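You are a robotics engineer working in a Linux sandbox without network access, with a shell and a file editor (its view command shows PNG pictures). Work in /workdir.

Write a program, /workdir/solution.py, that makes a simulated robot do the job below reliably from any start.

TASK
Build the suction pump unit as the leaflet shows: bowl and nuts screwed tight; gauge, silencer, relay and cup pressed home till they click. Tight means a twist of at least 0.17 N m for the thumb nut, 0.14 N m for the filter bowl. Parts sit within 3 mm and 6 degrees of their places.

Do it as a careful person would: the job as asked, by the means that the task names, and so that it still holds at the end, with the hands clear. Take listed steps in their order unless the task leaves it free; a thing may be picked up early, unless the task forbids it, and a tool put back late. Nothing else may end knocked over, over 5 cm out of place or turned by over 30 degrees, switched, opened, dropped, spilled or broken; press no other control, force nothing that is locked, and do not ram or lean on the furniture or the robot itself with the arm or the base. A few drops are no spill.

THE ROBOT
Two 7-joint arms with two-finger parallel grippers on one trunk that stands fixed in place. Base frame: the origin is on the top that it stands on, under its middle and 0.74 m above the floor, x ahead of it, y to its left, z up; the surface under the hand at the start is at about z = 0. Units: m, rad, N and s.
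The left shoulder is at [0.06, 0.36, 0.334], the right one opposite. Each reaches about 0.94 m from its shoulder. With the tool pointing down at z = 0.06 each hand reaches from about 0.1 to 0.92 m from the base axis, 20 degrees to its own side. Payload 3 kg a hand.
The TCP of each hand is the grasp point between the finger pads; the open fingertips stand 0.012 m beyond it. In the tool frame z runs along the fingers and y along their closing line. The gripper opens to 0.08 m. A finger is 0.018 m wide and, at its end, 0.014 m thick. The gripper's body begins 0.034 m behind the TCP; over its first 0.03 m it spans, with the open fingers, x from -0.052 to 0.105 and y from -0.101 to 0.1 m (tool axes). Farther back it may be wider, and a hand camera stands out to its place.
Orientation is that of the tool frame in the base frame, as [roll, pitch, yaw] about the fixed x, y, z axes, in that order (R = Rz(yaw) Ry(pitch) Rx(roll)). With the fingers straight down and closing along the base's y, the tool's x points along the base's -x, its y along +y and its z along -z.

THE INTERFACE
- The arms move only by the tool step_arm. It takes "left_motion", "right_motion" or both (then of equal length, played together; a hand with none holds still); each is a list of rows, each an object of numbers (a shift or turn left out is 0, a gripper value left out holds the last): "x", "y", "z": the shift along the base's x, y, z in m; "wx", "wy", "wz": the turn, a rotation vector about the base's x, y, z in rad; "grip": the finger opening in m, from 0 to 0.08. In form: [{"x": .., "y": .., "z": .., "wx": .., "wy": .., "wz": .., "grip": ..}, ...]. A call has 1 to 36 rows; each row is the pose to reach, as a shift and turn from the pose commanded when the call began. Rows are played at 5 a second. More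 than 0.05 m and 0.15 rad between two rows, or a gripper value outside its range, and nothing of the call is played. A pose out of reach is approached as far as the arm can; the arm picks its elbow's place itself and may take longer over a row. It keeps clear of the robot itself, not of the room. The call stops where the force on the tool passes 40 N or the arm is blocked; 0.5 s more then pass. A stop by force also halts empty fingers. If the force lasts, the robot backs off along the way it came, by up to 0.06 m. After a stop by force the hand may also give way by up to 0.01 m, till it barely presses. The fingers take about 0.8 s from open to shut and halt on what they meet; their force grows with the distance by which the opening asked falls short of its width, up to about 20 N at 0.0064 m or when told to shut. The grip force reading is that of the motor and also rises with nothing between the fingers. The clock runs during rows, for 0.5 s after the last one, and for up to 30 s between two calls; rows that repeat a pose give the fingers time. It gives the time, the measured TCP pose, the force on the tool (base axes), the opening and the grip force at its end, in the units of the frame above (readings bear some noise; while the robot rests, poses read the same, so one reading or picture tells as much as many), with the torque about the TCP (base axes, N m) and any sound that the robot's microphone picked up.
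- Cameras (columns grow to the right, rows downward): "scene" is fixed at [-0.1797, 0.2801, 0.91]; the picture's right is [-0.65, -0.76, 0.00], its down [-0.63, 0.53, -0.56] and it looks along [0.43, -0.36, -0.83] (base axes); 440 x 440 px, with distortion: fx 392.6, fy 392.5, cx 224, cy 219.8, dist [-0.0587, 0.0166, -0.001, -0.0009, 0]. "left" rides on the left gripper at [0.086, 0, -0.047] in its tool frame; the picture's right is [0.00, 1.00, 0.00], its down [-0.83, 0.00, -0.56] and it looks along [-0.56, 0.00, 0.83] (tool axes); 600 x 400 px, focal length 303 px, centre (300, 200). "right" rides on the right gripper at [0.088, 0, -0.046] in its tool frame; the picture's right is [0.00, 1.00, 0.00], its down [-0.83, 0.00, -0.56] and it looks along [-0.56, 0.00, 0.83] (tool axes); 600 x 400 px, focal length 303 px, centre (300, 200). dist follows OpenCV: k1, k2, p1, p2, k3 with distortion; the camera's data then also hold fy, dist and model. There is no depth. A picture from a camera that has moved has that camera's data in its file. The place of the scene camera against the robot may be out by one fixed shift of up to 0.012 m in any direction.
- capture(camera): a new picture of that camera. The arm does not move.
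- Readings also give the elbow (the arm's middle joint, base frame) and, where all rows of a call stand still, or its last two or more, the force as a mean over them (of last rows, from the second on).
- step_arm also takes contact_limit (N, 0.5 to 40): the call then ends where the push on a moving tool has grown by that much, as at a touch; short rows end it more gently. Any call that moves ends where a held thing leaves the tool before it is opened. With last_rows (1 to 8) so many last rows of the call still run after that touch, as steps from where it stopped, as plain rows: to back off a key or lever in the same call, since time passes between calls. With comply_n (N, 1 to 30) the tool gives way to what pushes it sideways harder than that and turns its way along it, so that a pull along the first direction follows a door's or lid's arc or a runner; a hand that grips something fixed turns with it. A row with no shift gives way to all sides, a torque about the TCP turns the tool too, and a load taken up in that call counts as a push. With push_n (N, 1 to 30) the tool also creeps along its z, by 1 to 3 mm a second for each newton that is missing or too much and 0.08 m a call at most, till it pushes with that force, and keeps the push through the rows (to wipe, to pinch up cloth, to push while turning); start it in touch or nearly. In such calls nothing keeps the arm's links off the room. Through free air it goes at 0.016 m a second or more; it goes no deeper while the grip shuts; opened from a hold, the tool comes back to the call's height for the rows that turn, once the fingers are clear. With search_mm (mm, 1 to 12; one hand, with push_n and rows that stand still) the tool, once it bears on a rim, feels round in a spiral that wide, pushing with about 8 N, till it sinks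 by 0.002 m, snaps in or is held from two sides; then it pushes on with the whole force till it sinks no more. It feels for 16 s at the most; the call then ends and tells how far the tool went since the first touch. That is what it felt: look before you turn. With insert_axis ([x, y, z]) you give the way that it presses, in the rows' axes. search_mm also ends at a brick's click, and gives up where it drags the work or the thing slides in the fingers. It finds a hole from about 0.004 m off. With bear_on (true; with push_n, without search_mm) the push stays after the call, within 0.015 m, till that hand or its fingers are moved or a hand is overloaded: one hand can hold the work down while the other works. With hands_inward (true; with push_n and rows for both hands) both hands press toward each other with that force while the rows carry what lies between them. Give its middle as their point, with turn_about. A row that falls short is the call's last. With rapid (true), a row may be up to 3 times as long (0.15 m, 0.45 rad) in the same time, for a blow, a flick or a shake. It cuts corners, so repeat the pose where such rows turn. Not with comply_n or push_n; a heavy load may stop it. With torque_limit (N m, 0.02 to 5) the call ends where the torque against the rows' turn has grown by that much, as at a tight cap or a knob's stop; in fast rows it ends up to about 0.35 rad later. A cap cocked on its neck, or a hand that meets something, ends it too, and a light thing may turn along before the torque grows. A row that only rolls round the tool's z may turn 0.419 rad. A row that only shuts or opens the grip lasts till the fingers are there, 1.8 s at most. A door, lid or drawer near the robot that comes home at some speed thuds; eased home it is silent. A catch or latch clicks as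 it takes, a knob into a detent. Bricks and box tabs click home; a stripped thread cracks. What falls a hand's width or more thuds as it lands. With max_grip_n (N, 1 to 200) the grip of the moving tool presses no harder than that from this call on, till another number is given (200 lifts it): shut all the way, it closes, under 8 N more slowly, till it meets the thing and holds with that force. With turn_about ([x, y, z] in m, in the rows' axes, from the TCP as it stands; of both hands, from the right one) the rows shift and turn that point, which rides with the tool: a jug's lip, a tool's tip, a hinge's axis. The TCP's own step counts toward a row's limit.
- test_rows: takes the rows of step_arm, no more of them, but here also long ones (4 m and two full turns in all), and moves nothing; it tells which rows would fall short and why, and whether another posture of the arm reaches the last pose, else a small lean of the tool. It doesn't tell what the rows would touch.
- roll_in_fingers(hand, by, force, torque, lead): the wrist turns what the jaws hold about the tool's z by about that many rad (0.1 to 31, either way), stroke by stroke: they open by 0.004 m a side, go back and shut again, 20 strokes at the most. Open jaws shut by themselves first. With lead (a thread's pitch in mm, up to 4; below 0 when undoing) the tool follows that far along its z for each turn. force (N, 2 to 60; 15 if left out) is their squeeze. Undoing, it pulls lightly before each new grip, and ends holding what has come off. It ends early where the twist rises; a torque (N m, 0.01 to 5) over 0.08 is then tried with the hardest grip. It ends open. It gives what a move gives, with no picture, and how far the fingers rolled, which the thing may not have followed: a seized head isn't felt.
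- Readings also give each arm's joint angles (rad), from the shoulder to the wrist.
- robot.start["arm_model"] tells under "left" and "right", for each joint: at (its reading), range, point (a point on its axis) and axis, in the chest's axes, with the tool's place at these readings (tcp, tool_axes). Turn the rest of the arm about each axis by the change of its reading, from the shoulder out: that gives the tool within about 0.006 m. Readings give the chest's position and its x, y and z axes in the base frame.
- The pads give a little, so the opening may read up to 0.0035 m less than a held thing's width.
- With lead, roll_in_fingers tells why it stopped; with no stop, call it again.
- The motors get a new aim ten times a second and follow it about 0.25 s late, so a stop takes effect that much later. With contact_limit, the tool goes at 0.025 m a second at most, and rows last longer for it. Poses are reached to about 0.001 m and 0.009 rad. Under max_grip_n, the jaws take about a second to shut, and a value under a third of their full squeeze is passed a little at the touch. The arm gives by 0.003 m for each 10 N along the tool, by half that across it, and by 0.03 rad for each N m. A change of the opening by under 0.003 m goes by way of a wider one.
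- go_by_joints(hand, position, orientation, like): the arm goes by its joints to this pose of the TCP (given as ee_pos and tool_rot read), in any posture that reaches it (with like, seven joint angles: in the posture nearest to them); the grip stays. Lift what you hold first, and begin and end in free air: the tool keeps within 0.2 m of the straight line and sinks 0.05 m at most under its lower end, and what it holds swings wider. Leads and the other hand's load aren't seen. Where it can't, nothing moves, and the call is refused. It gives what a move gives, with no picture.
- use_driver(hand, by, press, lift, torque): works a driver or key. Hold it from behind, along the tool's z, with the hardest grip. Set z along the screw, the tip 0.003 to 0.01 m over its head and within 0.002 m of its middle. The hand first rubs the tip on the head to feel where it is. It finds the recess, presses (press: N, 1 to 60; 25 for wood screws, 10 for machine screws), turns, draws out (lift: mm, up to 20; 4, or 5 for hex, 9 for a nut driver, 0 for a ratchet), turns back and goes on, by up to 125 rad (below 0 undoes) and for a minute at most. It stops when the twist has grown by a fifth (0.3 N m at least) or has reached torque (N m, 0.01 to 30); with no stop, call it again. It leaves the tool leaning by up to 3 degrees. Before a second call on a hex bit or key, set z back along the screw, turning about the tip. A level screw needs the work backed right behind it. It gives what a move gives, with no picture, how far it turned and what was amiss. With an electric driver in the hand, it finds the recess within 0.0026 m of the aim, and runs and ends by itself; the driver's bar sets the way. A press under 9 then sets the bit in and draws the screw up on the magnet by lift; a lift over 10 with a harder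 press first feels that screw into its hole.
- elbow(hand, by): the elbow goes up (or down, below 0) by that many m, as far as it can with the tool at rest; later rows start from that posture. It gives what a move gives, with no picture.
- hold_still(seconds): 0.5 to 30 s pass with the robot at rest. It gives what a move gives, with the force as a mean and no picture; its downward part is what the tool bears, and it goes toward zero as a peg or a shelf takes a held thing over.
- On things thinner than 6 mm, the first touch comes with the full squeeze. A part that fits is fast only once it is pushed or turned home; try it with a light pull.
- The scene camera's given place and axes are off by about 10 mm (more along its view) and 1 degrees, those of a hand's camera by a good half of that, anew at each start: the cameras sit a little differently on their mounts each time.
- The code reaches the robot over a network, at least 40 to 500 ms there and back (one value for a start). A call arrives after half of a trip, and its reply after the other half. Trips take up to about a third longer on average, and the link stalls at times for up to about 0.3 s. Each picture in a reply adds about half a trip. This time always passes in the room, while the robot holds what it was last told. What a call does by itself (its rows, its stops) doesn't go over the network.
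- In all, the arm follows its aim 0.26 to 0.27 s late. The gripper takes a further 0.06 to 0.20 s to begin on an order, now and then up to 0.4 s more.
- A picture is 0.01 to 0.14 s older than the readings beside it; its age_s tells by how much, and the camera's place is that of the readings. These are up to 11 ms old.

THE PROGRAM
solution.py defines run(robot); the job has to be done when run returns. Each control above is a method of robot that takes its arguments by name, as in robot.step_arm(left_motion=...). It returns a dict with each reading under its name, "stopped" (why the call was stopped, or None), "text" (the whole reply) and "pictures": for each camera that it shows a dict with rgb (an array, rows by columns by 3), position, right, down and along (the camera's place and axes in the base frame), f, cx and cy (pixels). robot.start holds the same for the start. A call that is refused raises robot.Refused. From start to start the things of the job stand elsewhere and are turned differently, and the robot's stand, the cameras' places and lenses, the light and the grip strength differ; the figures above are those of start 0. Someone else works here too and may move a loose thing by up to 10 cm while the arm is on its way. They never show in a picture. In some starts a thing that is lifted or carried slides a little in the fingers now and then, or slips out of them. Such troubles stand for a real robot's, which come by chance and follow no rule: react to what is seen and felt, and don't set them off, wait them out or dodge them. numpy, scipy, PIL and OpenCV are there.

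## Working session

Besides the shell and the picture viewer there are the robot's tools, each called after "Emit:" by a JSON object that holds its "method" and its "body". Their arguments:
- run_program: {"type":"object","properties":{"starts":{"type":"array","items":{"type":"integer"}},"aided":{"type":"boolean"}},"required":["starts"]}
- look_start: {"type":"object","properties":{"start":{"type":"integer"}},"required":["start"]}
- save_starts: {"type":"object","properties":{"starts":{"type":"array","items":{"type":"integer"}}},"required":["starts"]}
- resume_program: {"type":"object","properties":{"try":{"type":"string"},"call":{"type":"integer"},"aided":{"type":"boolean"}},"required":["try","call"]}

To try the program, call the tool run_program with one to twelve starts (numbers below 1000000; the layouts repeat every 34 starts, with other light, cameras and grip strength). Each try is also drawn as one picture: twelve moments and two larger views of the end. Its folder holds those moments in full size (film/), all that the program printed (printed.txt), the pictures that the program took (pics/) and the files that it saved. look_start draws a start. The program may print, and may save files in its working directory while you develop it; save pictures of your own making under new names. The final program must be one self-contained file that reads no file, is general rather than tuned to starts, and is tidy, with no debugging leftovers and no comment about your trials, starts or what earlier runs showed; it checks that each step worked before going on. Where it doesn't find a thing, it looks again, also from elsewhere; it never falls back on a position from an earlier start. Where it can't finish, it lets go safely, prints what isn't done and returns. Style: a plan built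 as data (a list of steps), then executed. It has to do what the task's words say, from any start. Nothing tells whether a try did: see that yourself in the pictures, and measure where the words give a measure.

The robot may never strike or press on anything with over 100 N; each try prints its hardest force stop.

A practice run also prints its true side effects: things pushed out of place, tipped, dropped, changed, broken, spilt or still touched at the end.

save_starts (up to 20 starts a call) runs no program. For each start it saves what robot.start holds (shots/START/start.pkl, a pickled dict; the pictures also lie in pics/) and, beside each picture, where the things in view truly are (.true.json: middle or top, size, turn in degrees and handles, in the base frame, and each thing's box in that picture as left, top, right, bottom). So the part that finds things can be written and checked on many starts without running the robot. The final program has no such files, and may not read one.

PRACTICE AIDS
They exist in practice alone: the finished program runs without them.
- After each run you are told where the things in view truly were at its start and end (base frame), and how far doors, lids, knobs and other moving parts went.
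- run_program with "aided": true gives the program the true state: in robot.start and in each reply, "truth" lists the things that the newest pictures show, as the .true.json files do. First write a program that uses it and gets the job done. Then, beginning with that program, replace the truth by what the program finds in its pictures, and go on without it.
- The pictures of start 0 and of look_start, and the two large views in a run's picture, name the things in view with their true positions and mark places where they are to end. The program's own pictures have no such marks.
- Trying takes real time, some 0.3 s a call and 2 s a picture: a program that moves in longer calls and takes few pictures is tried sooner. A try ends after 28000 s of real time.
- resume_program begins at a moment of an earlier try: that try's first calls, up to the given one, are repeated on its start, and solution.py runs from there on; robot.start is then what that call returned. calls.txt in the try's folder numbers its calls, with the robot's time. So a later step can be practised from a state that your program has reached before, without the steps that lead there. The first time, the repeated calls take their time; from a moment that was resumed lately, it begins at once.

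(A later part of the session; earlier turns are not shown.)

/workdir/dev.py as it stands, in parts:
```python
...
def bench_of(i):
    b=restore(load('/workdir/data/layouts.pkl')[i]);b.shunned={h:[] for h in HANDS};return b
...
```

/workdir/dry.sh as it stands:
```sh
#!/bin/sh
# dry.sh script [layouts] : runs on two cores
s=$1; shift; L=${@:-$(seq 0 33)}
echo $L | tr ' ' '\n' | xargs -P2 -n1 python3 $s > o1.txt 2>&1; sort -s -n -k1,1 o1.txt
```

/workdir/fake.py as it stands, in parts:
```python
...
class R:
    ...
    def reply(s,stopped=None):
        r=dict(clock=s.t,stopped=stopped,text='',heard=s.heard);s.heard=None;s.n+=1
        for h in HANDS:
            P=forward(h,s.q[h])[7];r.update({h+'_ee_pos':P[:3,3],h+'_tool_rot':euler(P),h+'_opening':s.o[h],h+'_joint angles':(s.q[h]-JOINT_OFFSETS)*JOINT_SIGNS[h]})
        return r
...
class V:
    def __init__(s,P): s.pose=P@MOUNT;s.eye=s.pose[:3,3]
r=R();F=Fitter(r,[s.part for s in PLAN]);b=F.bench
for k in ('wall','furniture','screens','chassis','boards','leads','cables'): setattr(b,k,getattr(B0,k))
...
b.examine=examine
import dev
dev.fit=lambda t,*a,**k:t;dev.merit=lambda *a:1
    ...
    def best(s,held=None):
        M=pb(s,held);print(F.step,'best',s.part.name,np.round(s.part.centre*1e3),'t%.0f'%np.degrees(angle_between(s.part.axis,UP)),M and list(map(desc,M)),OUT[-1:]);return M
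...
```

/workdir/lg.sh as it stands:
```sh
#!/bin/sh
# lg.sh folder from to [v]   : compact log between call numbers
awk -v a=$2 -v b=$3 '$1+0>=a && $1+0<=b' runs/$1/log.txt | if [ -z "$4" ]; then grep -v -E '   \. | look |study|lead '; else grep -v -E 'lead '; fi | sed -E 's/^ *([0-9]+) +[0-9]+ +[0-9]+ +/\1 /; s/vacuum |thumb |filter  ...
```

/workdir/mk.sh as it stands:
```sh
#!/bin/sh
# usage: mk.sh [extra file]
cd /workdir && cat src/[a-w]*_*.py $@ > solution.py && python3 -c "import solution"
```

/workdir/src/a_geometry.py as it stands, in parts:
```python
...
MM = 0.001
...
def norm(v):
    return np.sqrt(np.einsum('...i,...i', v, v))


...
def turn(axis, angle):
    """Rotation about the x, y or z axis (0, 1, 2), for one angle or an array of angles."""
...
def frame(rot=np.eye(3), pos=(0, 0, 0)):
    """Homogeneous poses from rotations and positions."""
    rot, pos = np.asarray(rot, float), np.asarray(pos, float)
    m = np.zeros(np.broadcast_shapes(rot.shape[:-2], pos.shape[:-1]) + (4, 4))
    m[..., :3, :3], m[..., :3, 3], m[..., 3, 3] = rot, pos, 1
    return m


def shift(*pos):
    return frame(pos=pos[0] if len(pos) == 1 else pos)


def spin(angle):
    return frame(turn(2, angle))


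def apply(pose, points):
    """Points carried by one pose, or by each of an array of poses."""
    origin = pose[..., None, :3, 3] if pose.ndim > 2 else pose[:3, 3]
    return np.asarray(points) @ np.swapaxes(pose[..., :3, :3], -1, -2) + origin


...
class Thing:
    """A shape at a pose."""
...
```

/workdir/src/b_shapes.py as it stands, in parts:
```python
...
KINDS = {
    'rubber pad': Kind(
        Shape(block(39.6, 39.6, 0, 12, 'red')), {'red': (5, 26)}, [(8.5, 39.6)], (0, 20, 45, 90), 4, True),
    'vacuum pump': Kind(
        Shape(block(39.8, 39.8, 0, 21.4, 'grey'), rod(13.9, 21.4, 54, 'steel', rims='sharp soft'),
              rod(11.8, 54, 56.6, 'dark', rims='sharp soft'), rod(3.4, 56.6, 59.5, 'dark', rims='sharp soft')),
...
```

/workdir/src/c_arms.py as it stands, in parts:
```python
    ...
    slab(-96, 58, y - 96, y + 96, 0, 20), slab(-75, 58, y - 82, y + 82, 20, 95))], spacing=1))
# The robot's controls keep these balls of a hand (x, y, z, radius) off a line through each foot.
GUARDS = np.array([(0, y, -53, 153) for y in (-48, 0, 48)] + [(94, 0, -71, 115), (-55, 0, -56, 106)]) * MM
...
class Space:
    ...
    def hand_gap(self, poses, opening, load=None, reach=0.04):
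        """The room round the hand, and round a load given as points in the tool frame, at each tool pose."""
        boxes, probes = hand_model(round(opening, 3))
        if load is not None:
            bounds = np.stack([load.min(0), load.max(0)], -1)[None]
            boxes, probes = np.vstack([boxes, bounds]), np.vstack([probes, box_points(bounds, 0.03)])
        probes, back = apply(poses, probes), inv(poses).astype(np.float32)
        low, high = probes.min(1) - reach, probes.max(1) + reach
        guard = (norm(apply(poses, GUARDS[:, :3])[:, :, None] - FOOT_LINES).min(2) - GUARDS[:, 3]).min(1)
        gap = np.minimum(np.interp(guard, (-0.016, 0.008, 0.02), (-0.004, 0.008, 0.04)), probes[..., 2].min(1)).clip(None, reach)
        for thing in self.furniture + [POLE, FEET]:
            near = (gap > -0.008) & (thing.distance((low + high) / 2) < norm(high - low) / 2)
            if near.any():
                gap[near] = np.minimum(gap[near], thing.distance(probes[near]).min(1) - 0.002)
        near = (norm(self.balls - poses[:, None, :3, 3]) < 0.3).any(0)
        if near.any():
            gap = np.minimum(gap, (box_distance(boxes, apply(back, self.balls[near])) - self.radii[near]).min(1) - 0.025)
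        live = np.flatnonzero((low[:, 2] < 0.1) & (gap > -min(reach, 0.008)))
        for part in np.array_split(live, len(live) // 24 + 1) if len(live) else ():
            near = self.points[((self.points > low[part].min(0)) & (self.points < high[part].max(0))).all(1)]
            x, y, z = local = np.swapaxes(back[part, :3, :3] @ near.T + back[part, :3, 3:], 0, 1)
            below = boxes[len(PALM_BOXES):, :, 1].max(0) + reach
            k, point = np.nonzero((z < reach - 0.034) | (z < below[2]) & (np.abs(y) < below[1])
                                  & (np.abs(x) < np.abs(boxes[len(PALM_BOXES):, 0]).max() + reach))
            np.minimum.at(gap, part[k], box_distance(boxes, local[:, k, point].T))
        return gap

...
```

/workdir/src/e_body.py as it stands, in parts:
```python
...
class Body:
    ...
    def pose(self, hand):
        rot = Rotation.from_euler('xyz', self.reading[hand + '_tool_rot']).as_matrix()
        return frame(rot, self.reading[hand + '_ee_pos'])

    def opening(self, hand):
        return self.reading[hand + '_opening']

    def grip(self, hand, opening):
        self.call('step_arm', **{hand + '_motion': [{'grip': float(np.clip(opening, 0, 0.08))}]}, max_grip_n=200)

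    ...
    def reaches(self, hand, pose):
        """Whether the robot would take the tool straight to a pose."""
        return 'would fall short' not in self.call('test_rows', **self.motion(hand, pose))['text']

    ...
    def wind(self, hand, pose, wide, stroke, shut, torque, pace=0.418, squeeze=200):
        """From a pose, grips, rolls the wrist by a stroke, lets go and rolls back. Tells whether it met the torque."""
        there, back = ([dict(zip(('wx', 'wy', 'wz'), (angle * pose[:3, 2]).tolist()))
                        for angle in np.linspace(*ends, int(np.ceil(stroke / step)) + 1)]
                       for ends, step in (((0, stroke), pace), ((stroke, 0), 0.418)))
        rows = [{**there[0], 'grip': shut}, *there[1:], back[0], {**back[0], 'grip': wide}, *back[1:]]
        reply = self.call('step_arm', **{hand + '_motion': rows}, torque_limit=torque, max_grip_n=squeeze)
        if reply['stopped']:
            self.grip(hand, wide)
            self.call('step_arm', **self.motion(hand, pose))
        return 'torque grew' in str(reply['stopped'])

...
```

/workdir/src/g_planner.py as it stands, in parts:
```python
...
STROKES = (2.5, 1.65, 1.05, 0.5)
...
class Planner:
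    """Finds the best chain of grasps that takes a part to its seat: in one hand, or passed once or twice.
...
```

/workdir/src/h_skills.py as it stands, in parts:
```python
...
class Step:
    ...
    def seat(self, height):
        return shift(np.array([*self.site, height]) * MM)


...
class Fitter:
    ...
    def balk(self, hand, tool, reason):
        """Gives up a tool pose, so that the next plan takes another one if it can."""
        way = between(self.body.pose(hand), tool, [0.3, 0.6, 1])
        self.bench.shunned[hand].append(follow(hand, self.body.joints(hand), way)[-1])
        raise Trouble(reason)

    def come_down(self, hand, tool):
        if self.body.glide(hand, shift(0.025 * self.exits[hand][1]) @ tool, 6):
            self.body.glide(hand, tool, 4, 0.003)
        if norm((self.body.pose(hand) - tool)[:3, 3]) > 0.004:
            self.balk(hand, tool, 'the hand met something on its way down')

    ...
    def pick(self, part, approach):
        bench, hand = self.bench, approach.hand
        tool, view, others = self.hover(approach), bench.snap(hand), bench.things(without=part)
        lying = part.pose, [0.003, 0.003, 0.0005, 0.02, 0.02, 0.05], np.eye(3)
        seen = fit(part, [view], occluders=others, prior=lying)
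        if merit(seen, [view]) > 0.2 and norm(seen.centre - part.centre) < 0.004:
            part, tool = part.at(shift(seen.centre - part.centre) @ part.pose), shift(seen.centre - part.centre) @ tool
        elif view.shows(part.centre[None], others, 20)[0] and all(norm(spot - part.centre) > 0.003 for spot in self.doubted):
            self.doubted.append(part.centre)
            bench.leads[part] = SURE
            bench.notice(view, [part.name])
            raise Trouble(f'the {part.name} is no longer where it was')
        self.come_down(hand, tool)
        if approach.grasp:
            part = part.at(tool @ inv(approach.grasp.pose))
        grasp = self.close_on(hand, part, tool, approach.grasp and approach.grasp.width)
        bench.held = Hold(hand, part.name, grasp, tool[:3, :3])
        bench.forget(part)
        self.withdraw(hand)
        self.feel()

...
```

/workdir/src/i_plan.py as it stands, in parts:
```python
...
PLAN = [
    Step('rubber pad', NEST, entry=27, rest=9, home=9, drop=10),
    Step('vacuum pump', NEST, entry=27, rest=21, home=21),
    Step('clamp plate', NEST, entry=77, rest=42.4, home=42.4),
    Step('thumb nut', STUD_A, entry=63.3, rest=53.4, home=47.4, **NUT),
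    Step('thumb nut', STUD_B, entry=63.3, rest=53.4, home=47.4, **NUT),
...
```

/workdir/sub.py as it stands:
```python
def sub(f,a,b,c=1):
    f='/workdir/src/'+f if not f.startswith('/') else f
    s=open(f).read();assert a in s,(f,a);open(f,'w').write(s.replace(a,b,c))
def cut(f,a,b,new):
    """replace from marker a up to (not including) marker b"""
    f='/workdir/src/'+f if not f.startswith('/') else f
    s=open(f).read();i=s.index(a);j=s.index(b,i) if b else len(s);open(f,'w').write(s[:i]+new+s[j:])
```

```bash
cd /workdir && cat > e1.py <<'EOF'
from sub import *
cut('c_arms.py','# The robot\'s controls keep these balls','RESTS =','''# The robot's controls keep these balls of a hand (x, y, z, radius), and one at each fingertip, off a line in each foot.
GUARDS = np.array([(x, side * y, z, radius) for side in (1, -1) for x, y, z, radius in (
    (109, 12, -69, 97), (95, 11, -52, 99), (-45, 12, -49, 105), (10, 91, -48, 107), (-10, 91, -48, 107),
    (0, 0, -158, 153), (0, 64, -121, 125))]) * MM
FOOT_LINES = np.vstack([np.linspace((0.0655, y, 0.063), (0.0655, y, 0.132), 6) for y in (0.3536, -0.3536)])
''')
sub('c_arms.py','''        guard = (norm(apply(poses, GUARDS[:, :3])[:, :, None] - FOOT_LINES).min(2) - GUARDS[:, 3]).min(1)
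        gap = np.minimum(np.interp(guard, (-0.016, 0.008, 0.02), (-0.004, 0.008, 0.04)), probes[..., 2].min(1)).clip(None, reach)
''','''        guards = np.vstack([GUARDS] + [(0, side * (opening / 2 + 0.007), 0.004, 0.111) for side in (1, -1)])
        guard = (norm(apply(poses, guards[:, :3])[:, :, None] - FOOT_LINES).min(2) - guards[:, 3]).min(1)
        gap = np.minimum(np.interp(guard, (-0.003, 0.009, 0.02), (-0.004, 0.008, 0.04)), probes[..., 2].min(1)).clip(None, reach)
''')
sub('e_body.py','''        if reply['stopped']:
            self.grip(hand, wide)''','''        if reply['stopped'] or self.opening(hand) < wide - 0.002:
            self.grip(hand, wide)''')
sub('h_skills.py','''        self.come_down(hand, tool)
        wind, squeeze''','''        self.come_down(hand, tool)
        if not (stroke := next((s for s in STROKES if s <= stroke and body.reaches(hand, tool @ spin(s))), None)):
            self.balk(hand, tool, f'the wrist cannot turn the {step.part}')
        wind, squeeze''')
EOF
python3 e1.py; W=190 ./lg.sh 027_start189 552 590 v | grep -v -E 'REFUSED|look ' | tail -42
```

```text
556 refit_chassis (view#552, view#556) = 0.001213
556 SITS at 31.2 <bowl [218 -242 55] t0 y-135 err[-0.0 0.5 -0.0]> <chassis [260 -219 41] t0 y-90 err[-0.0 -0.5 -0.2]>
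556 = True
556 screw bowl
556 screwing 0.034 0.0425 = (l:g0/34.0/w42 t0 c1.4, 2.5)
558 . l grip 42.5 > [359.5 564.0 590.6] F [-0.  0. -0.] o42.4 g0   
562 . l rows3 [0.2 0.2 -54.3] lim6 > [218.1 -242.6 85.1] F [-1.  0.  0.] o42.4 g0   
563 . l rows9 [-0.1 0.1 -25.7] lim4 > [218.2 -242.5 59.5] F [0. 0. 0.] o42.4 g0   
564 . l wind15 > [218.3 -243.7 59.3] F [ 2. -5. -1.] o35.4 g18  ["left hand out of reach, approached as far as the arm can: row 5 (row 5: the arm would meet the robot's body; short by 0.0 m 
565 . l wind15 > [218.3 -243.6 59.3] F [ 2. -4. -0.] o35.4 g18  ["left hand out of reach, approached as far as the arm can: row 2 (row 2: the arm would meet the robot's body; short by 0.0 m 
566 . l wind15 > [218.3 -243.6 59.3] F [ 2. -6.  0.] o35.4 g18  ["left hand out of reach, approached as far as the arm can: row 2 (row 2: the arm would meet the robot's body; short by 0.0 m 
567 . l wind15 > [218.3 -243.6 59.3] F [ 2. -6. -0.] o35.4 g19  ["left hand out of reach, approached as far as the arm can: row 2 (row 2: the arm would meet the robot's body; short by 0.0 m 
568 . l wind15 > [218.3 -243.6 59.3] F [ 1. -6.  0.] o35.4 g19  ["left hand out of reach, approached as far as the arm can: row 2 (row 2: the arm would meet the robot's body; short by 0.0 m 
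569 . l wind15 > [218.3 -243.6 59.3] F [ 1. -6.  1.] o35.4 g19  ["left hand out of reach, approached as far as the arm can: row 2 (row 2: the arm would meet the robot's body; short by 0.0 m 
570 . l wind15 > [218.3 -243.6 59.3] F [ 0. -6.  0.] o35.4 g18  ["left hand out of reach, approached as far as the arm can: row 2 (row 2: the arm would meet the robot's body; short by 0.0 m 
571 . l wind15 > [218.3 -243.6 59.3] F [ 0. -6.  0.] o35.4 g19  ["left hand out of reach, approached as far as the arm can: row 2 (row 2: the arm would meet the robot's body; short by 0.0 m 
572 . l wind15 > [218.3 -243.6 59.3] F [ 2. -4.  1.] o35.4 g17  ["left hand out of reach, approached as far as the arm can: row 2 (row 2: the arm would meet the robot's body; short by 0.0 m 
573 . l wind15 > [218.3 -243.6 59.3] F [ 1. -6.  1.] o35.4 g19  ["left hand out of reach, approached as far as the arm can: row 2 (row 2: the arm would meet the robot's body; short by 0.0 m 
574 . l wind15 > [218.3 -243.6 59.3] F [ 2. -5. -0.] o35.4 g18  ["left hand out of reach, approached as far as the arm can: row 2 (row 2: the arm would meet the robot's body; short by 0.0 m 
575 . l wind15 > [218.3 -243.6 59.3] F [ 0. -5. -0.] o35.4 g19  ["left hand out of reach, approached as far as the arm can: row 2 (row 2: the arm would meet the robot's body; short by 0.0 m 
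576 . l wind26 > [218.3 -243.6 59.3] F [ 2. -6. -1.] o35.4 g15  ["left hand out of reach, approached as far as the arm can: row 3 (row 3: the arm would meet the robot's body; short by 0.0 m 
577 . l wind26 > [218.2 -243.6 59.3] F [ 1. -5. -0.] o35.4 g16  ["left hand out of reach, approached as far as the arm can: row 3 (row 3: the arm would meet the robot's body; short by 0.0 m 
578 . l rows4 [-0.0 0.0 79.7] lim10 > [216.3 -241.0 59.1] F [-2.  5.  2.] o35.4 g15 STOP row 1 (left hand): the force on the tool changed by as much as was asked
579 . l rows4 [1.9 -2.6 79.9] lim20 > [218.2 -243.7 76.9] F [-2.  2.  1.] o34.2 g14 STOP row 2 (left hand): the force on the tool changed by as much as was asked
580 . l rows16 [-0.0 0.1 62.1] lim- > [218.1 -246.4 104.8] F [0. 0. 1.] o15.6 g0 STOP row 9 (left hand): the held thing left the tool
580 !! withdraw left the left hand is caught
580 .. screw  the left hand is caught
580 screw bowl
580 screwing 0.034 0.0425 = (l:g0/34.0/w42 t0 c1.4, 2.5)
581 . l grip 42.5 > [218.3 -246.1 103.8] F [-0.  0.  1.] o42.6 g0   
582 . l rows3 [28.1 28.0 29.4] lim8 > [246.8 -218.4 134.0] F [ 1.  0. -0.] o42.6 g0   
585 . l rows3 [-0.0 0.3 -54.7] lim6 > [218.2 -243.2 90.9] F [1. 1. 1.] o42.5 g0 STOP row 3 (left hand): the force on the tool changed by as much as was asked
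585 !! screw  the hand met something on its way down
586 . l rows3 [-0.0 0.0 48.1] lim10 > [217.6 -242.3 139.5] F [1. 0. 2.] o42.6 g0   
586 screw bowl
586 screwing 0.034 0.0425 = (l:g0/34.0/w42 t0 c1.4, 2.5)
587 . l grip 42.5 > [217.7 -242.3 139.3] F [-0. -1. -1.] o42.6 g0   
```

```bash
cd /workdir && W=170 ./lg.sh 027_start174 175 212 | grep -v REFUSED | head -40; echo ...; W=170 ./lg.sh 027_start174 420 710 | grep -E 'carry_out|best|snatch|make_room|!!|set_down|close_on|SITS' | head -50
```

```text
175 regard (view#175, view#172) = 0.0008659
175 in hand was <plate [356 -70 107] t0 y83 err[0.2 0.4 -0.6]> now <plate [356 -70 108] t0 y83 err[0.3 0.3 -0.1]>
175 refit_chassis (view#175, view#172) (<plate [356 -70 108] t0 y83 err[0.3 0.3 -0.1]>) = 0.0002728
179 measure plate right
183 refit_chassis (view#180, view#183) = 0.0001208
183 SITS at 42.4 <plate [357 -70 45] t0 y83 err[0.6 0.8 -0.1]> <chassis [309 -115 41] t0 y-97 err[0.1 0.0 -0.2]>
183 = True
183 carry_out nut
183 find nut
183 examine <nut [465 37 14] t0 y55 err[0.2 0.1 -0.5]>
188 = (<nut [465 37 15] t3 y-139 err[-0.1 -0.3 -0.0] T0>)
188 = <nut [465 37 15] t3 y-139 err[-0.1 -0.3 -0.0] T0>
188 best None = (r:g0/14.0/w23 t3 c0.8, r:g0/14.0/w23 t0 c0.5)
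188 pick <nut [465 37 15] t3 y-139 err[-0.1 -0.3 -0.0] T0> r:g0/14.0/w23 t3 c0.8
196 close_on right <nut [465 37 15] t3 y128 err[0.1 -0.2 -0.0] T0> [464.9 37.1 22.4] 0.0232 = g0/15.6/w23
199 !! feel  the nut slipped out of the fingers
199 .. pick  the nut slipped out of the fingers
199 find nut
199 examine <nut [326 127 12] t18 y44 err[-1.9 -1.5 -2.7] T0>
205 = (<nut [328 128 14] t0 y123 err[-0.0 0.1 -0.5]>)
205 = <nut [328 128 14] t0 y123 err[-0.0 0.1 -0.5]>
205 best None = (r:g0/17.0/w23 t0 c0.3, r:g0/17.0/w23 t0 c0.5)
205 pick <nut [328 128 14] t0 y123 err[-0.0 0.1 -0.5]> r:g0/17.0/w23 t0 c0.3
...
423 best None = None
423 make_room <nut [413 -17 12] t91 y27 err[0.4 -0.1 0.7]> [258.6 -200.9 72.5]
423 snatching  = r:None t0 c1.9
430 close_on right <nut [414 -17 12] t91 y27 err[0.5 -0.1 0.7]> [413.5 -17.1 14.7] None = g91/6.3/w14
433 !! feel  the nut slipped out of the fingers
433 .. make_room  the nut slipped out of the fingers
447 best None = None
447 best None = None
447 make_room <nut [425 16 7] t179 y-178 err[-0.2 -0.4 -0.2]> [258.6 -200.9 72.5]
447 snatching  = r:None t15 c3.0
454 close_on right <nut [425 16 7] t179 y-178 err[-0.2 -0.0 -0.2]> [424.0 12.5 17.3] None = g165/-3.8/w23
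455 set_down 
468 best None = None
468 best None = None
468 make_room <nut [282 122 14] t179 y-178 err[0.5 0.4 -0.8]> [258.6 -200.9 72.5]
474 snatching  = l:None t0 c1.6
483 close_on left <silencer [322 -288 16] t90 y61 err[-0.1 0.2 0.1]> [321.9 -287.8 23.1] None = g90/21.7/w16
484 set_down 
498 best None = None
498 best None = None
498 make_room <nut [282 122 14] t180 y-179 err[0.5 0.3 -0.6]> [258.6 -200.9 72.5]
498 !! make_room  the hands have no room at the nut
502 best None = None
502 best None = None
502 make_room <nut [282 122 15] t179 y-179 err[0.5 0.3 -0.3]> [258.6 -200.9 72.5]
502 snatching  = r:None t0 c2.0
512 close_on right <nut [281 122 15] t179 y-179 err[0.3 0.3 -0.3]> [281.3 122.3 21.7] None = g179/-2.0/w24
513 set_down 
526 best None = None
526 best None = None
526 make_room <nut [261 181 14] t178 y-174 err[-0.0 -0.3 -0.9]> [258.6 -200.9 72.5]
535 snatching  = l:None t0 c1.8
545 close_on left <silencer [157 -141 8] t90 y-150 err[0.5 -0.4 -0.2]> [156.5 -141.4 14.8] None = g90/21.9/w16
546 set_down 
556 best None = None
556 best None = None
556 make_room <nut [261 181 14] t178 y-174 err[-0.1 -0.2 -0.9]> [258.6 -200.9 72.5]
556 !! make_room  the hands have no room at the nut
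560 best None = None
560 best None = None
560 make_room <nut [261 181 14] t178 y-172 err[0.1 -0.3 -0.8]> [258.6 -200.9 72.5]
560 snatching  = r:None t0 c2.2
570 close_on right <nut [261 181 14] t178 y-172 err[0.1 -0.2 -0.9]> [261.1 180.8 21.1] None = g178/-0.2/w24
571 set_down 
584 best None = None
584 best None = None
584 make_room <nut [280 123 14] t180 y-180 err[-0.1 0.7 -0.6]> [258.6 -200.9 72.5]
584 !! make_room  the hands have no room at the nut
588 best None = None
588 best None = None
```

```bash
cd /workdir && for x in "174 199" "174 433" "174 657" "177 367" "177 483" "180 467" "184 675"; do set -- $x; echo "== $x"; W=150 ./lg.sh 027_start$1 $(($2-4)) $2 v | grep -v -E 'REFUSED|\.\. |find|examine|!!|grip 60' | tail -5; done; grep -c "slipped" keep/025*/log.txt | tr '\n' ' '; cat t82.py; grep -n "thumb nut" -A6 src/b_shapes.py | head -20
```

```text
== 174 199
195 . r rows9 [-1.4 -1.2 -24.0] lim4 > [464.5 36.0 23.6] F [-0. -0. -0.] o39.8 g0   
196 . r grip 0.0 > [464.7 36.6 24.1] F [ 1. -0. -0.] o22.2 g43   
196 close_on right <nut [465 37 15] t3 y128 err[0.1 -0.2 -0.0] T0> [464.9 37.1 22.4] 0.0232 = g0/15.6/w23
197 . r rows5 [-0.0 -0.0 95.2] lim10 > [465.0 36.2 70.8] F [0. 1. 0.] o0.0 g33 STOP row 3 (right hand): the held thing left the tool
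198 . r rows3 [-0.3 0.4 48.5] lim20 > [465.4 36.2 118.7] F [ 0. -1. -0.] o0.0 g33   
== 174 433
429 . r rows9 [1.2 -0.6 -25.4] lim4 > [414.6 -17.6 13.8] F [0. 0. 0.] o28.6 g0   
430 . r grip 0.0 > [414.5 -17.6 14.2] F [0. 1. 1.] o12.7 g43   
430 close_on right <nut [414 -17 12] t91 y27 err[0.5 -0.1 0.7]> [413.5 -17.1 14.7] None = g91/6.3/w14
431 . r rows6 [-0.0 -0.0 105.5] lim10 > [415.4 -16.4 81.7] F [0. 1. 0.] o0.0 g30 STOP row 5 (right hand): the held thing left the tool
432 . r rows2 [-0.9 -1.2 38.0] lim20 > [414.5 -17.7 120.8] F [ 0. -0.  0.] o0.0 g30   
== 174 657
653 . r rows9 [-1.2 -1.5 -24.1] lim4 > [278.6 120.3 21.9] F [-0. -2. -1.] o36.3 g0   
654 . r grip 0.0 > [278.7 120.3 21.9] F [0. 1. 0.] o22.0 g43   
654 close_on right <nut [279 120 14] t179 y-178 err[-0.5 0.5 -0.7]> [279.5 120.5 21.3] None = g179/-1.0/w23
655 . r rows5 [-0.0 -0.0 96.9] lim10 > [278.4 119.2 80.5] F [-1.  0. -0.] o0.3 g29 STOP row 4 (right hand): the held thing left the tool
656 . r rows2 [0.3 1.1 38.3] lim20 > [278.5 119.7 119.3] F [-1.  0. -0.] o0.3 g29   
== 177 367
366 . r rows1 [-0.0 -0.0 0.2] lim10 > [259.5 -281.3 123.4] F [0. 0. 0.] o0.0 g17   
== 177 483
480 . l rows4 [-45.7 -45.4 -3.0] lim8 > [252.1 -349.2 137.8] F [ 0. -0.  0.] o0.0 g18   
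482 . l rows1 [-0.0 0.0 2.5] lim10 > [253.0 -349.7 141.4] F [ 0. -0. -0.] o0.0 g17   
== 180 467
463 . r rows9 [0.7 0.4 -26.7] lim4 > [466.4 -521.6 33.8] F [-1. -0. -0.] o52.0 g0   
464 . r grip 0.0 > [466.3 -521.5 33.7] F [ 0. -1. -0.] o34.7 g40   
464 close_on right <bowl [465 -523 24] t0 y-96 err[0.2 -0.2 -0.2]> [465.3 -522.9 34.9] 0.035 = g15/33.7/w35
465 . r rows6 [-0.0 0.0 106.3] lim10 > [465.6 -522.1 127.9] F [-0. -1.  0.] o0.2 g30 STOP row 6 (right hand): the held thing left the tool
466 . r rows1 [0.7 0.6 12.1] lim20 > [467.1 -521.2 140.8] F [ 1. -1.  0.] o0.2 g30   
== 184 675
671 . r go_by_joints > [472.8 -231.1 129.0] F [ 0. -0.  0.] o0.0 g25 STOP stopped (right hand): the held thing left the tool
671 best hold right g85/24.4/w29 = (pass>g135/19.1/w27 c0.8, pass>g0/28.0/w27 c0.6, r:g0/28.0/w27 t0 c3.2)
671 hand_over pass>g135/19.1/w27 c0.8
672 . l grip 36.6 > [358.7 564.7 590.3] F [0. 0. 0.] o37.0 g0   
keep/025_start136/log.txt:3 keep/025_start137/log.txt:0 keep/025_start138/log.txt:0 keep/025_start139/log.txt:0 keep/025_start140/log.txt:0 keep/025_start145/log.txt:0 keep/025_start148/log.txt:0 keep/025_start149/log.txt:0 keep/025_start151/log.txt:0 keep/025_start153/log.txt:0 from dev import *
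from collections import defaultdict
T=defaultdict(Counter)
for i in range(34):
    b=bench_of(i)
    for t in b.loose(): T[t.name][int(round(np.degrees(angle_between(t.axis,UP))/10)*10)]+=1
    print(i,np.round(b.chassis.centre[:2],2),round(np.degrees(np.arctan2(b.chassis.pose[1,0],b.chassis.pose[0,0]))),round(b.wall,2),end=' | ')
print()
for n,c in T.items(): print(n,dict(sorted(c.items())))
g=lambda g:'%d/%.0f/w%.0f'%(round(np.degrees(g.slant)),g.pose[2,3]*1e3,g.width*1e3)
for n,k in KINDS.items():
    G=grasps(k);up=[x for x in G if x.slant<.3];side=[x for x in G if round(np.degrees(x.slant)) in (90,135,180)]
    via=[a for a in side if any(mates(k,a,b) for b in up if b.slant<.1)]
    res={}
    for s in (0,45,90,135,180):
        F=[x for x in G if round(np.degrees(x.slant))==s]
        res[s]=(len(F),sum(any(mates(k,f,b) for b in up) for f in F),sum(any(mates(k,f,a) for a in via) for f in F))
    print(n,len(G),'via',sorted(set(map(g,via))),res)
88:    'thumb nut': Kind(
89-        Shape(rod(6.6, 0, 4.2, 'brass'), rod(11.6, 4.2, 13, 'brass'), mouth(3.2, 0), mouth(3.2, 13), spacing=0.003),
90-        {'brass': (3.5, 16)}, [(10, 23.2)], (0, 20, 40, 65, 90, 120, 150, 180)),
91-    'valve coil': Kind(
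92-        Shape(rod(13.9, 0, 30, 'dark'), mouth(5, 0), mouth(5, 30)),
93-        {'dark': (9, 22)}, [(19, 27.8), (25, 27.8), (6, 27.8)], (0, 20, 70, 90), flips=True),
94-    'filter element': Kind(
```

```bash
cd /workdir && sed -n '/^g=lambda/,$p' t82.py | sed '1i from dev import *' > t89.py && python3 t89.py | cut -c1-330; sed -n 72,118p src/b_shapes.py
```

```text
rubber pad 72 via ['135/4/w40', '135/6/w40', '135/8/w40', '180/2/w40', '180/5/w40', '180/8/w40'] {0: (3, 0, 3), 45: (6, 0, 3), 90: (6, 0, 0), 135: (6, 3, 0), 180: (3, 3, 0)}
vacuum pump 172 via ['135/5/w40', '135/7/w40', '135/9/w40', '180/3/w40', '180/6/w40', '180/9/w40', '90/10/w40'] {0: (9, 0, 9), 45: (18, 0, 18), 90: (24, 4, 18), 135: (6, 6, 0), 180: (3, 3, 0)}
clamp plate 66 via [] {0: (6, 0, 0), 45: (5, 0, 0), 90: (0, 0, 0), 135: (2, 0, 0), 180: (6, 0, 0)}
thumb nut 72 via ['135/5/w23', '135/7/w23', '135/9/w23', '180/3/w23', '180/6/w23', '180/9/w23'] {0: (3, 0, 3), 45: (6, 0, 3), 90: (6, 0, 0), 135: (6, 3, 0), 180: (3, 3, 0)}
valve coil 214 via ['135/1/w28', '135/14/w28', '135/16/w28', '135/18/w28', '135/20/w28', '135/22/w28', '135/24/w28', '135/3/w28', '135/5/w28', '180/-1/w28', '180/12/w28', '180/15/w28', '180/18/w28', '180/2/w28', '180/21/w28', '180/24/w28', '180/5/w28', '90/6/w28'] {0: (9, 0, 9), 45: (18, 0, 15), 90: (18, 4, 4), 135: (18, 13, 0),
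filter element 216 via ['135/1/w19', '135/3/w19', '135/5/w19', '180/-1/w19', '180/12/w19', '180/15/w19', '180/18/w19', '180/2/w19', '180/21/w19', '180/24/w19', '180/5/w19', '90/6/w19'] {0: (9, 0, 9), 45: (18, 0, 12), 90: (18, 4, 6), 135: (18, 8, 0), 180: (9, 9, 0)}
filter bowl 158 via ['135/17/w35', '135/19/w35', '135/4/w36', '135/6/w36', '135/8/w36', '180/15/w35', '180/18/w35', '180/2/w36', '180/21/w35', '180/5/w36', '180/8/w36', '90/9/w36'] {0: (6, 0, 6), 45: (10, 0, 10), 90: (18, 4, 6), 135: (10, 10, 0), 180: (6, 6, 0)}
vacuum gauge 95 via ['135/0/w7', '135/28/w42', '135/30/w42', '135/32/w42', '180/-2/w7', '180/1/w7', '180/26/w42', '180/4/w7', '90/5/w7'] {0: (3, 0, 3), 45: (6, 0, 6), 90: (12, 4, 9), 135: (8, 5, 3), 180: (4, 4, 0)}
bronze silencer 267 via ['135/11/w16', '135/13/w16', '135/14/w16', '135/16/w16', '135/18/w16', '135/9/w16', '180/10/w16', '180/12/w16', '180/13/w16', '180/15/w16', '180/18/w16', '180/23/w16', '180/26/w16', '180/7/w16', '90/14/w16', '90/19/w16'] {0: (11, 0, 11), 45: (24, 0, 12), 90: (24, 7, 9), 135: (24, 12, 0), 180: (8, 8, 0)}
relay 208 via ['135/1/w25', '135/16/w25', '135/18/w25', '135/20/w25', '135/21/w25', '135/23/w25', '135/25/w25', '135/3/w25', '135/5/w25', '180/-1/w25', '180/14/w25', '180/17/w25', '180/19/w25', '180/2/w25', '180/20/w25', '180/22/w25', '180/25/w25', '180/5/w25', '90/6/w25'] {0: (9, 0, 9), 45: (18, 0, 15), 90: (18, 4, 8), 135: (18
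suction cup 114 via ['135/-2/w15', '135/19/w27', '135/21/w27', '135/23/w27', '180/-1/w15', '180/-4/w15', '180/17/w27', '180/20/w27', '180/23/w27', '90/3/w15'] {0: (5, 0, 5), 45: (8, 0, 6), 90: (12, 4, 6), 135: (8, 5, 0), 180: (5, 5, 0)}
    sides: int = 0
    flips: bool = False
    perches: tuple = (4,)


KINDS = {
    'rubber pad': Kind(
        Shape(block(39.6, 39.6, 0, 12, 'red')), {'red': (5, 26)}, [(8.5, 39.6)], (0, 20, 45, 90), 4, True),
    'vacuum pump': Kind(
        Shape(block(39.8, 39.8, 0, 21.4, 'grey'), rod(13.9, 21.4, 54, 'steel', rims='sharp soft'),
              rod(11.8, 54, 56.6, 'dark', rims='sharp soft'), rod(3.4, 56.6, 59.5, 'dark', rims='sharp soft')),
        {'dark': (3, 15)}, [(43, 27.8), (43, 27.8, 30), (43, 27.8, 60), (10, 39.8)], (0, 15, 90, 110), 4),
    'clamp plate': Kind(
        Shape(block(123.8, 45.6, 0, 5, 'blue'),
              *[mouth(radius, z, (x, 0), 'any') for radius, x in ((15, 0), (4.1, 50), (4.1, -50)) for z in (0, 5)]),
        {'blue': (8, 26)}, [(2.5, 45.6), (6, 45.6)], (0, 14), 2, True, (20, 4)),
    'thumb nut': Kind(
        Shape(rod(6.6, 0, 4.2, 'brass'), rod(11.6, 4.2, 13, 'brass'), mouth(3.2, 0), mouth(3.2, 13), spacing=0.003),
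        {'brass': (3.5, 16)}, [(10, 23.2)], (0, 20, 40, 65, 90, 120, 150, 180)),
    'valve coil': Kind(
        Shape(rod(13.9, 0, 30, 'dark'), mouth(5, 0), mouth(5, 30)),
        {'dark': (9, 22)}, [(19, 27.8), (25, 27.8), (6, 27.8)], (0, 20, 70, 90), flips=True),
    'filter element': Kind(
        Shape(rod(9.4, 0, 30, 'cream'), mouth(4.5, 0, paint='any'), mouth(4.5, 30, paint='any')),
        {'white': (2, 12)}, [(19, 18.8), (25, 18.8), (6, 18.8)], (0, 20, 70, 90), flips=True),
    'filter bowl': Kind(
        Shape(rod(17.8, 0, 11, 'dark'), rod(17.5, 11, 44, 'glass', rims='sharp soft'),
              rod(17.5, 44, 47.6, 'glass', flare=14.4, rims='joined soft')),
        {'glass': (7, 22)}, [(34, 35), (22, 35), (9, 35.5)], (0, 15, 75, 90, 105, 180)),
    'vacuum gauge': Kind(
        Shape(rod(2.4, 0, 2, 'brass', flare=3.7, rims='soft joined'), rod(3.7, 2, 16.1, 'brass', rims='joined joined'),
              rod(7.5, 16.1, 24.4, 'brass', rims='soft joined'), rod(20.7, 24.4, 40.3, 'dark', rims='soft soft'),
              mouth(19.1, 40.9, paint='dial')),
        {'dark': (4, 24), 'white': (7, 22)}, [(33, 41.6), (5, 7.4)], (0, 20, 38, 55, 72, 90, 160, 180)),
    'bronze silencer': Kind(
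        Shape(rod(1.3, 0, 2.1, 'brass', flare=2.8, rims='soft joined'), rod(2.8, 2.1, 16, 'brass', rims='joined sharp'),
              rod(7.8, 16, 40, 'bronze', rims='sharp soft'), rod(7.8, 40, 44, 'bronze', flare=4.9, rims='joined soft'), spacing=0.003),
        {'bronze': (4, 11)}, [(30, 15.6), (36, 15.6), (19, 15.6), (14, 15.6)], (0, 60, 75, 90, 105, 180)),
    'relay': Kind(
        Shape(block(25.4, 25.4, 0, 31.6, 'orange')),
        {'orange': (7, 22)}, [(21, 25.4), (26, 25.4), (6, 25.4)], (0, 20, 45, 70, 90), 4, True),
    'suction cup': Kind(
        Shape(rod(7.4, 0, 12.7, 'sky', rims='sharp soft'), rod(7.4, 12.7, 17, 'sky', flare=11.9, rims='joined sharp'),
              rod(11.9, 17, 20.5, 'sky', flare=7.3, rims='joined sharp'), rod(7.3, 20.5, 28, 'sky', flare=13.5, rims='joined sharp'), spacing=0.003),
        {'sky': (4, 16)}, [(24, 27), (3, 14.8)], (0, 25, 55, 72, 90, 160, 180))}
```

```bash
cd /workdir && sed -i "s/{'brass': (3.5, 16)}, \[(10, 23.2)\]/{'brass': (3.5, 16)}, [(10, 23.2), (5.5, 23.2)]/" src/b_shapes.py && cat > t90.py <<'EOF'
from dev import *
b=bench_of(9);b.leads={};rng=np.random.default_rng(0)
T={'rubber pad':(90,),'vacuum pump':(90,110),'thumb nut':(40,65,90,120,150,180),'valve coil':(90,),'filter element':(90,),'filter bowl':(90,180),'vacuum gauge':(38,55,72,90,180),'bronze silencer':(90,180),'relay':(90,),'suction cup':(72,90,180)}
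for k,s in enumerate(PLAN):
  if k%2==int(sys.argv[1]) and s.part in T and k not in (3,4):
    b.fitted=[Thing(p.part,KINDS[p.part].shape,p.seat(p.home)) for p in PLAN[:k]]
    for tilt in T[s.part]:
      out=[]
      for yaw in (.3,2.):
        t=Thing(s.part,KINDS[s.part].shape,frame(turn(2,yaw)@turn(1,np.radians(tilt)),(.2,.1,0)));t.pose=shift(0,0,-t.bottom)@t.pose
        b.leads={t:1};M=Planner(b,t,b.chassis.pose@s.seat(s.rest),s.drop*MM).best()
        out.append(M and ' '.join(map(desc,M)))
      print(s.part,tilt,*out,sep=' | ',flush=True)
EOF
(python3 t90.py 0 > o1.txt & python3 t90.py 1 > o2.txt; wait); cat o1.txt o2.txt | cut -c1-200
```

```text
rubber pad | 90 | R105/7 t15(0.6) pass>0/16(1.8) L0/16 t0(0.6) | R105/7 t15(0.7) pass>0/16(1.8) L0/16 t0(0.6)
filter element | 90 | None | R90/6 t0(1.9) pass>0/29(0.8) L0/29 t0(0.5)
filter bowl | 90 | R105/20 t15(1.2) pass>0/35(0.5) L0/35 t0(0.5) | R105/20 t15(1.0) pass>0/35(0.5) L0/35 t0(0.5)
filter bowl | 180 | R180/21 t0(0.1) pass>0/35(0.9) L0/35 t0(0.5) | R180/21 t0(0.1) pass>0/35(0.9) L0/35 t0(0.5)
vacuum gauge | 38 | R15/34 t23(0.7) R15/34 t15(1.1) | R30/34 t12(0.5) R30/34 t30(1.5)
vacuum gauge | 55 | R30/36 t25(1.3) R30/36 t30(1.5) | R45/36 t15(1.0) R45/36 t45(2.8)
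vacuum gauge | 72 | L30/39 t42(2.0) L30/39 t30(2.1) | R75/7 t15(1.9) pass>0/37(0.7) L0/37 t0(0.5)
vacuum gauge | 90 | R90/5 t0(0.4) pass>0/34(0.6) L0/34 t0(0.5) | R90/5 t0(0.4) pass>0/34(0.6) L0/34 t0(0.5)
vacuum gauge | 180 | R180/4 t0(0.1) pass>0/34(0.9) L0/34 t0(0.5) | R180/4 t0(0.1) pass>0/34(0.9) L0/34 t0(0.5)
relay | 90 | R105/4 t15(1.8) pass>0/33(0.4) L0/33 t0(0.6) | R105/4 t15(2.3) pass>0/33(0.4) L0/33 t0(0.6)
vacuum pump | 90 | R90/10 t0(0.5) pass>0/44(0.6) L0/44 t0(0.5) | R90/10 t0(0.1) pass>0/44(0.6) L0/44 t0(0.5)
vacuum pump | 110 | R105/10 t5(0.1) pass>0/44(0.4) L0/44 t0(0.5) | R105/10 t5(0.1) pass>0/44(0.4) L0/44 t0(0.5)
valve coil | 90 | R105/4 t15(1.4) pass>0/20(0.4) L0/20 t0(0.5) | R105/4 t15(2.3) pass>0/20(0.4) L0/20 t0(0.5)
thumb nut | 40 | R30/16 t13(1.6) R30/16 t30(2.1) | R30/16 t13(1.7) R30/16 t30(2.1)
thumb nut | 65 | None | None
thumb nut | 90 | None | None
thumb nut | 120 | R120/2 t13(1.2) pass>0/11(1.7) L0/11 t0(0.5) | R120/2 t0(1.3) pass>0/11(1.7) L0/11 t0(0.5)
thumb nut | 150 | R150/-1 t7(0.8) pass>0/17(0.9) L0/17 t0(0.5) | R150/-1 t7(1.0) pass>0/17(0.9) L0/17 t0(0.5)
thumb nut | 180 | R180/-2 t0(0.8) pass>0/11(1.0) L0/11 t0(0.5) | R180/-2 t0(0.8) pass>0/11(1.0) L0/11 t0(0.5)
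bronze silencer | 90 | None | R105/17 t15(1.7) pass>0/43(0.6) L0/43 t0(0.5)
bronze silencer | 180 | R180/12 t0(0.1) pass>0/43(0.9) L0/43 t0(0.5) | R180/12 t0(0.1) pass>0/43(0.9) L0/43 t0(0.5)
suction cup | 72 | R75/26 t3(1.3) pass>180/-1(0.3) pass>0/25(1.2) R0/25 t0(0.9) | R60/28 t12(1.9) pass>180/23(0.6) pass>0/25(0.9) R0/25 t0(0.9)
suction cup | 90 | R90/3 t0(1.2) pass>0/31(0.6) L0/31 t0(0.4) | R90/3 t0(1.3) pass>0/28(0.9) L0/28 t0(0.4)
suction cup | 180 | R180/-4 t0(0.1) pass>0/25(1.0) L0/25 t0(0.4) | R180/-4 t0(0.1) pass>0/25(1.0) L0/25 t0(0.4)
```

```bash
cd /workdir && sed -i "s/^b=bench_of(9);b.leads={};/b=bench_of(9);b.leads={};b.boards=[];/; s/^T={.*/T={'thumb nut':(65,90,105),'filter element':(90,),'bronze silencer':(90,),'vacuum pump':(180,)}/; s/(.2,.1,0)/(.3,.1,0)/" t90.py && (python3 t90.py 0 > o1.txt & python3 t90.py 1 > o2.txt; wait); cat o1.txt o2.txt | cut -c1-200
```

```text
filter element | 90 | R90/6 t0(0.4) pass>0/32(0.6) L0/32 t0(0.5) | R90/6 t0(0.4) pass>0/32(0.6) L0/32 t0(0.5)
vacuum pump | 180 | R180/9 t0(0.1) pass>0/44(0.9) L0/44 t0(0.5) | R180/9 t0(0.1) pass>0/44(0.9) L0/44 t0(0.5)
thumb nut | 65 | R30/16 t35(1.5) R30/16 t30(2.1) | R30/16 t35(1.6) R30/16 t30(2.1)
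thumb nut | 90 | R105/8 t15(0.7) pass>0/17(1.4) L0/17 t0(0.5) | R105/8 t15(0.6) pass>0/17(1.4) L0/17 t0(0.5)
thumb nut | 105 | R105/4 t0(0.3) pass>0/17(0.6) L0/17 t0(0.5) | R105/4 t0(0.3) pass>0/17(0.6) L0/17 t0(0.5)
bronze silencer | 90 | R90/14 t0(0.7) pass>0/40(0.7) L0/40 t0(0.5) | R90/14 t0(0.7) pass>0/40(0.7) L0/40 t0(0.5)
```

```bash
cd /workdir && ./mk.sh src/x_log.py && sed -i 's/^    OUT.append(f.!!{F.step}:{sys.exc_info()\[1\]}.);rec()/    OUT.append(f"!!{F.step}:{str(sys.exc_info()[1])[4:24]}");rec()/' fake.py && sed -i 's/^r=R();F=Fitter/ATTEMPTS=3;r=R();F=Fitter/; s/^import dev$/import dev;dev.ATTEMPTS=3/' fake.py && (nohup ./dry.sh fake.py > dry.out 2>&1 &) ; W=170 ./lg.sh 027_start175 84 97 v | grep -v -E 'REFUSED|look |study' | tail -12; W=170 ./lg.sh 027_start181 312 323 v | grep -v -E 'REFUSED|look |study' | tail -9; W=210 ./lg.sh 027_start180 650 664 v | tail -12
```

```text
86 = (<pump [132 229 30] t0 y66 err[-0.2 0.1 -0.3]>)
86 = <pump [132 229 30] t0 y66 err[-0.2 0.1 -0.3]>
86 best None = (r:g30/43.9/w28 t30 c2.0, r:g30/43.9/w28 t30 c1.7)
86 pick <pump [132 229 30] t0 y66 err[-0.2 0.1 -0.3]> r:g30/43.9/w28 t30 c2.0
89 . r grip 44.8 > [422.3 -360.1 591.1] F [ 1. -0.  0.] o45.1 g0   
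94 . r rows4 [-0.7 0.0 -80.0] lim6 > [131.2 229.4 68.5] F [ 0.  0. -0.] o45.1 g0   
95 . r rows9 [0.2 -0.7 -24.5] lim4 > [131.8 228.8 55.0] F [-1.  1. -0.] o45.1 g0 STOP row 7 (right hand): the force on the tool changed by as much as was asked
95 !! pick  the hand met something on its way down
96 . r rows5 [0.0 -0.0 93.9] lim10 > [132.5 228.4 149.8] F [-0. -0.  0.] o45.1 g0   
96 find pump
96 examine <pump [132 229 30] t0 y66 err[-33.2 -39.9 -0.3]>
315 pick <coil [163 -427 15] t0 y3 err[0.5 -0.3 0.0]> r:None t60 c3.9
316 . r grip 40.0 > [212.6 -433.2 130.4] F [-1.  0. -0.] o39.5 g0   
321 . r rows5 [-39.6 -2.0 -82.6] lim6 > [178.4 -425.6 48.1] F [ 0. -0. -0.] o39.5 g0   
322 . r rows9 [-12.3 -1.4 -21.6] lim4 > [169.9 -427.7 36.1] F [ 0.  0. -0.] o39.5 g0  ["right hand out of reach, approached as far as the arm can: row 7 (row 7: the arm w
322 !! pick  the hand met something on its way down
322 .. make_room  the hand met something on its way down
323 . r rows6 [46.2 2.1 95.8] lim10 > [216.9 -425.5 133.0] F [-0.  0.  1.] o39.5 g0   
323 find coil
323 examine <coil [163 -427 15] t0 y3 err[0.5 -0.3 0.0]>
657 TEST left hand would fall short: row 8 (row 8: the arm would meet the other arm; short by 0.008 m and 0.017 rad; no clear posture reaches the last pose from here; it does with the tool turned by [-0.506, -0
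657 REFUSED go_by_joints was refused: it found no way there; nothing moved [ 1.29  1.17  0.1   0.78 -0.12  0.94  0.04]
658 TEST left hand would fall short: row 8 (row 8: the arm would meet the other arm; short by 0.008 m and 0.017 rad; no clear posture reaches the last pose from here; it does with the tool turned by [-0.506, -0
658 REFUSED go_by_joints was refused: it found no way there; nothing moved [ 1.49  1.19 -0.33  0.77  0.35  0.96 -0.11]
659 REFUSED go_by_joints was refused: it found no way there; nothing moved [ 1.49  1.19 -0.33  0.77  0.35  0.96 -0.11]
660 TEST left hand would fall short: row 4 (row 4: the arm would meet the other arm; short by 0.009 m and 0.017 rad; no clear posture reaches the last pose from here; it does with the tool turned by [-0.506, -0
660 REFUSED go_by_joints was refused: it found no way there; nothing moved [ 1.49  1.19 -0.33  0.77  0.35  0.96 -0.11]
661 TEST left hand would fall short: row 4 (row 4: the arm would meet the other arm; short by 0.009 m and 0.017 rad; no clear posture reaches the last pose from here; it does with the tool turned by [-0.506, -0
661 !! travel left ([-1.293  1.166 -0.104 -0.782  0.116  2.204 -0.038], [-1.488  1.189  0.331 -0.773 -0.355  2.184  0.11 ]) None the left arm found no way
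661 .. pick  the left arm found no way
661 find gauge
661 examine <gauge [254 -467 29] t0 y0 err[0.4 -0.0 0.3]>
```

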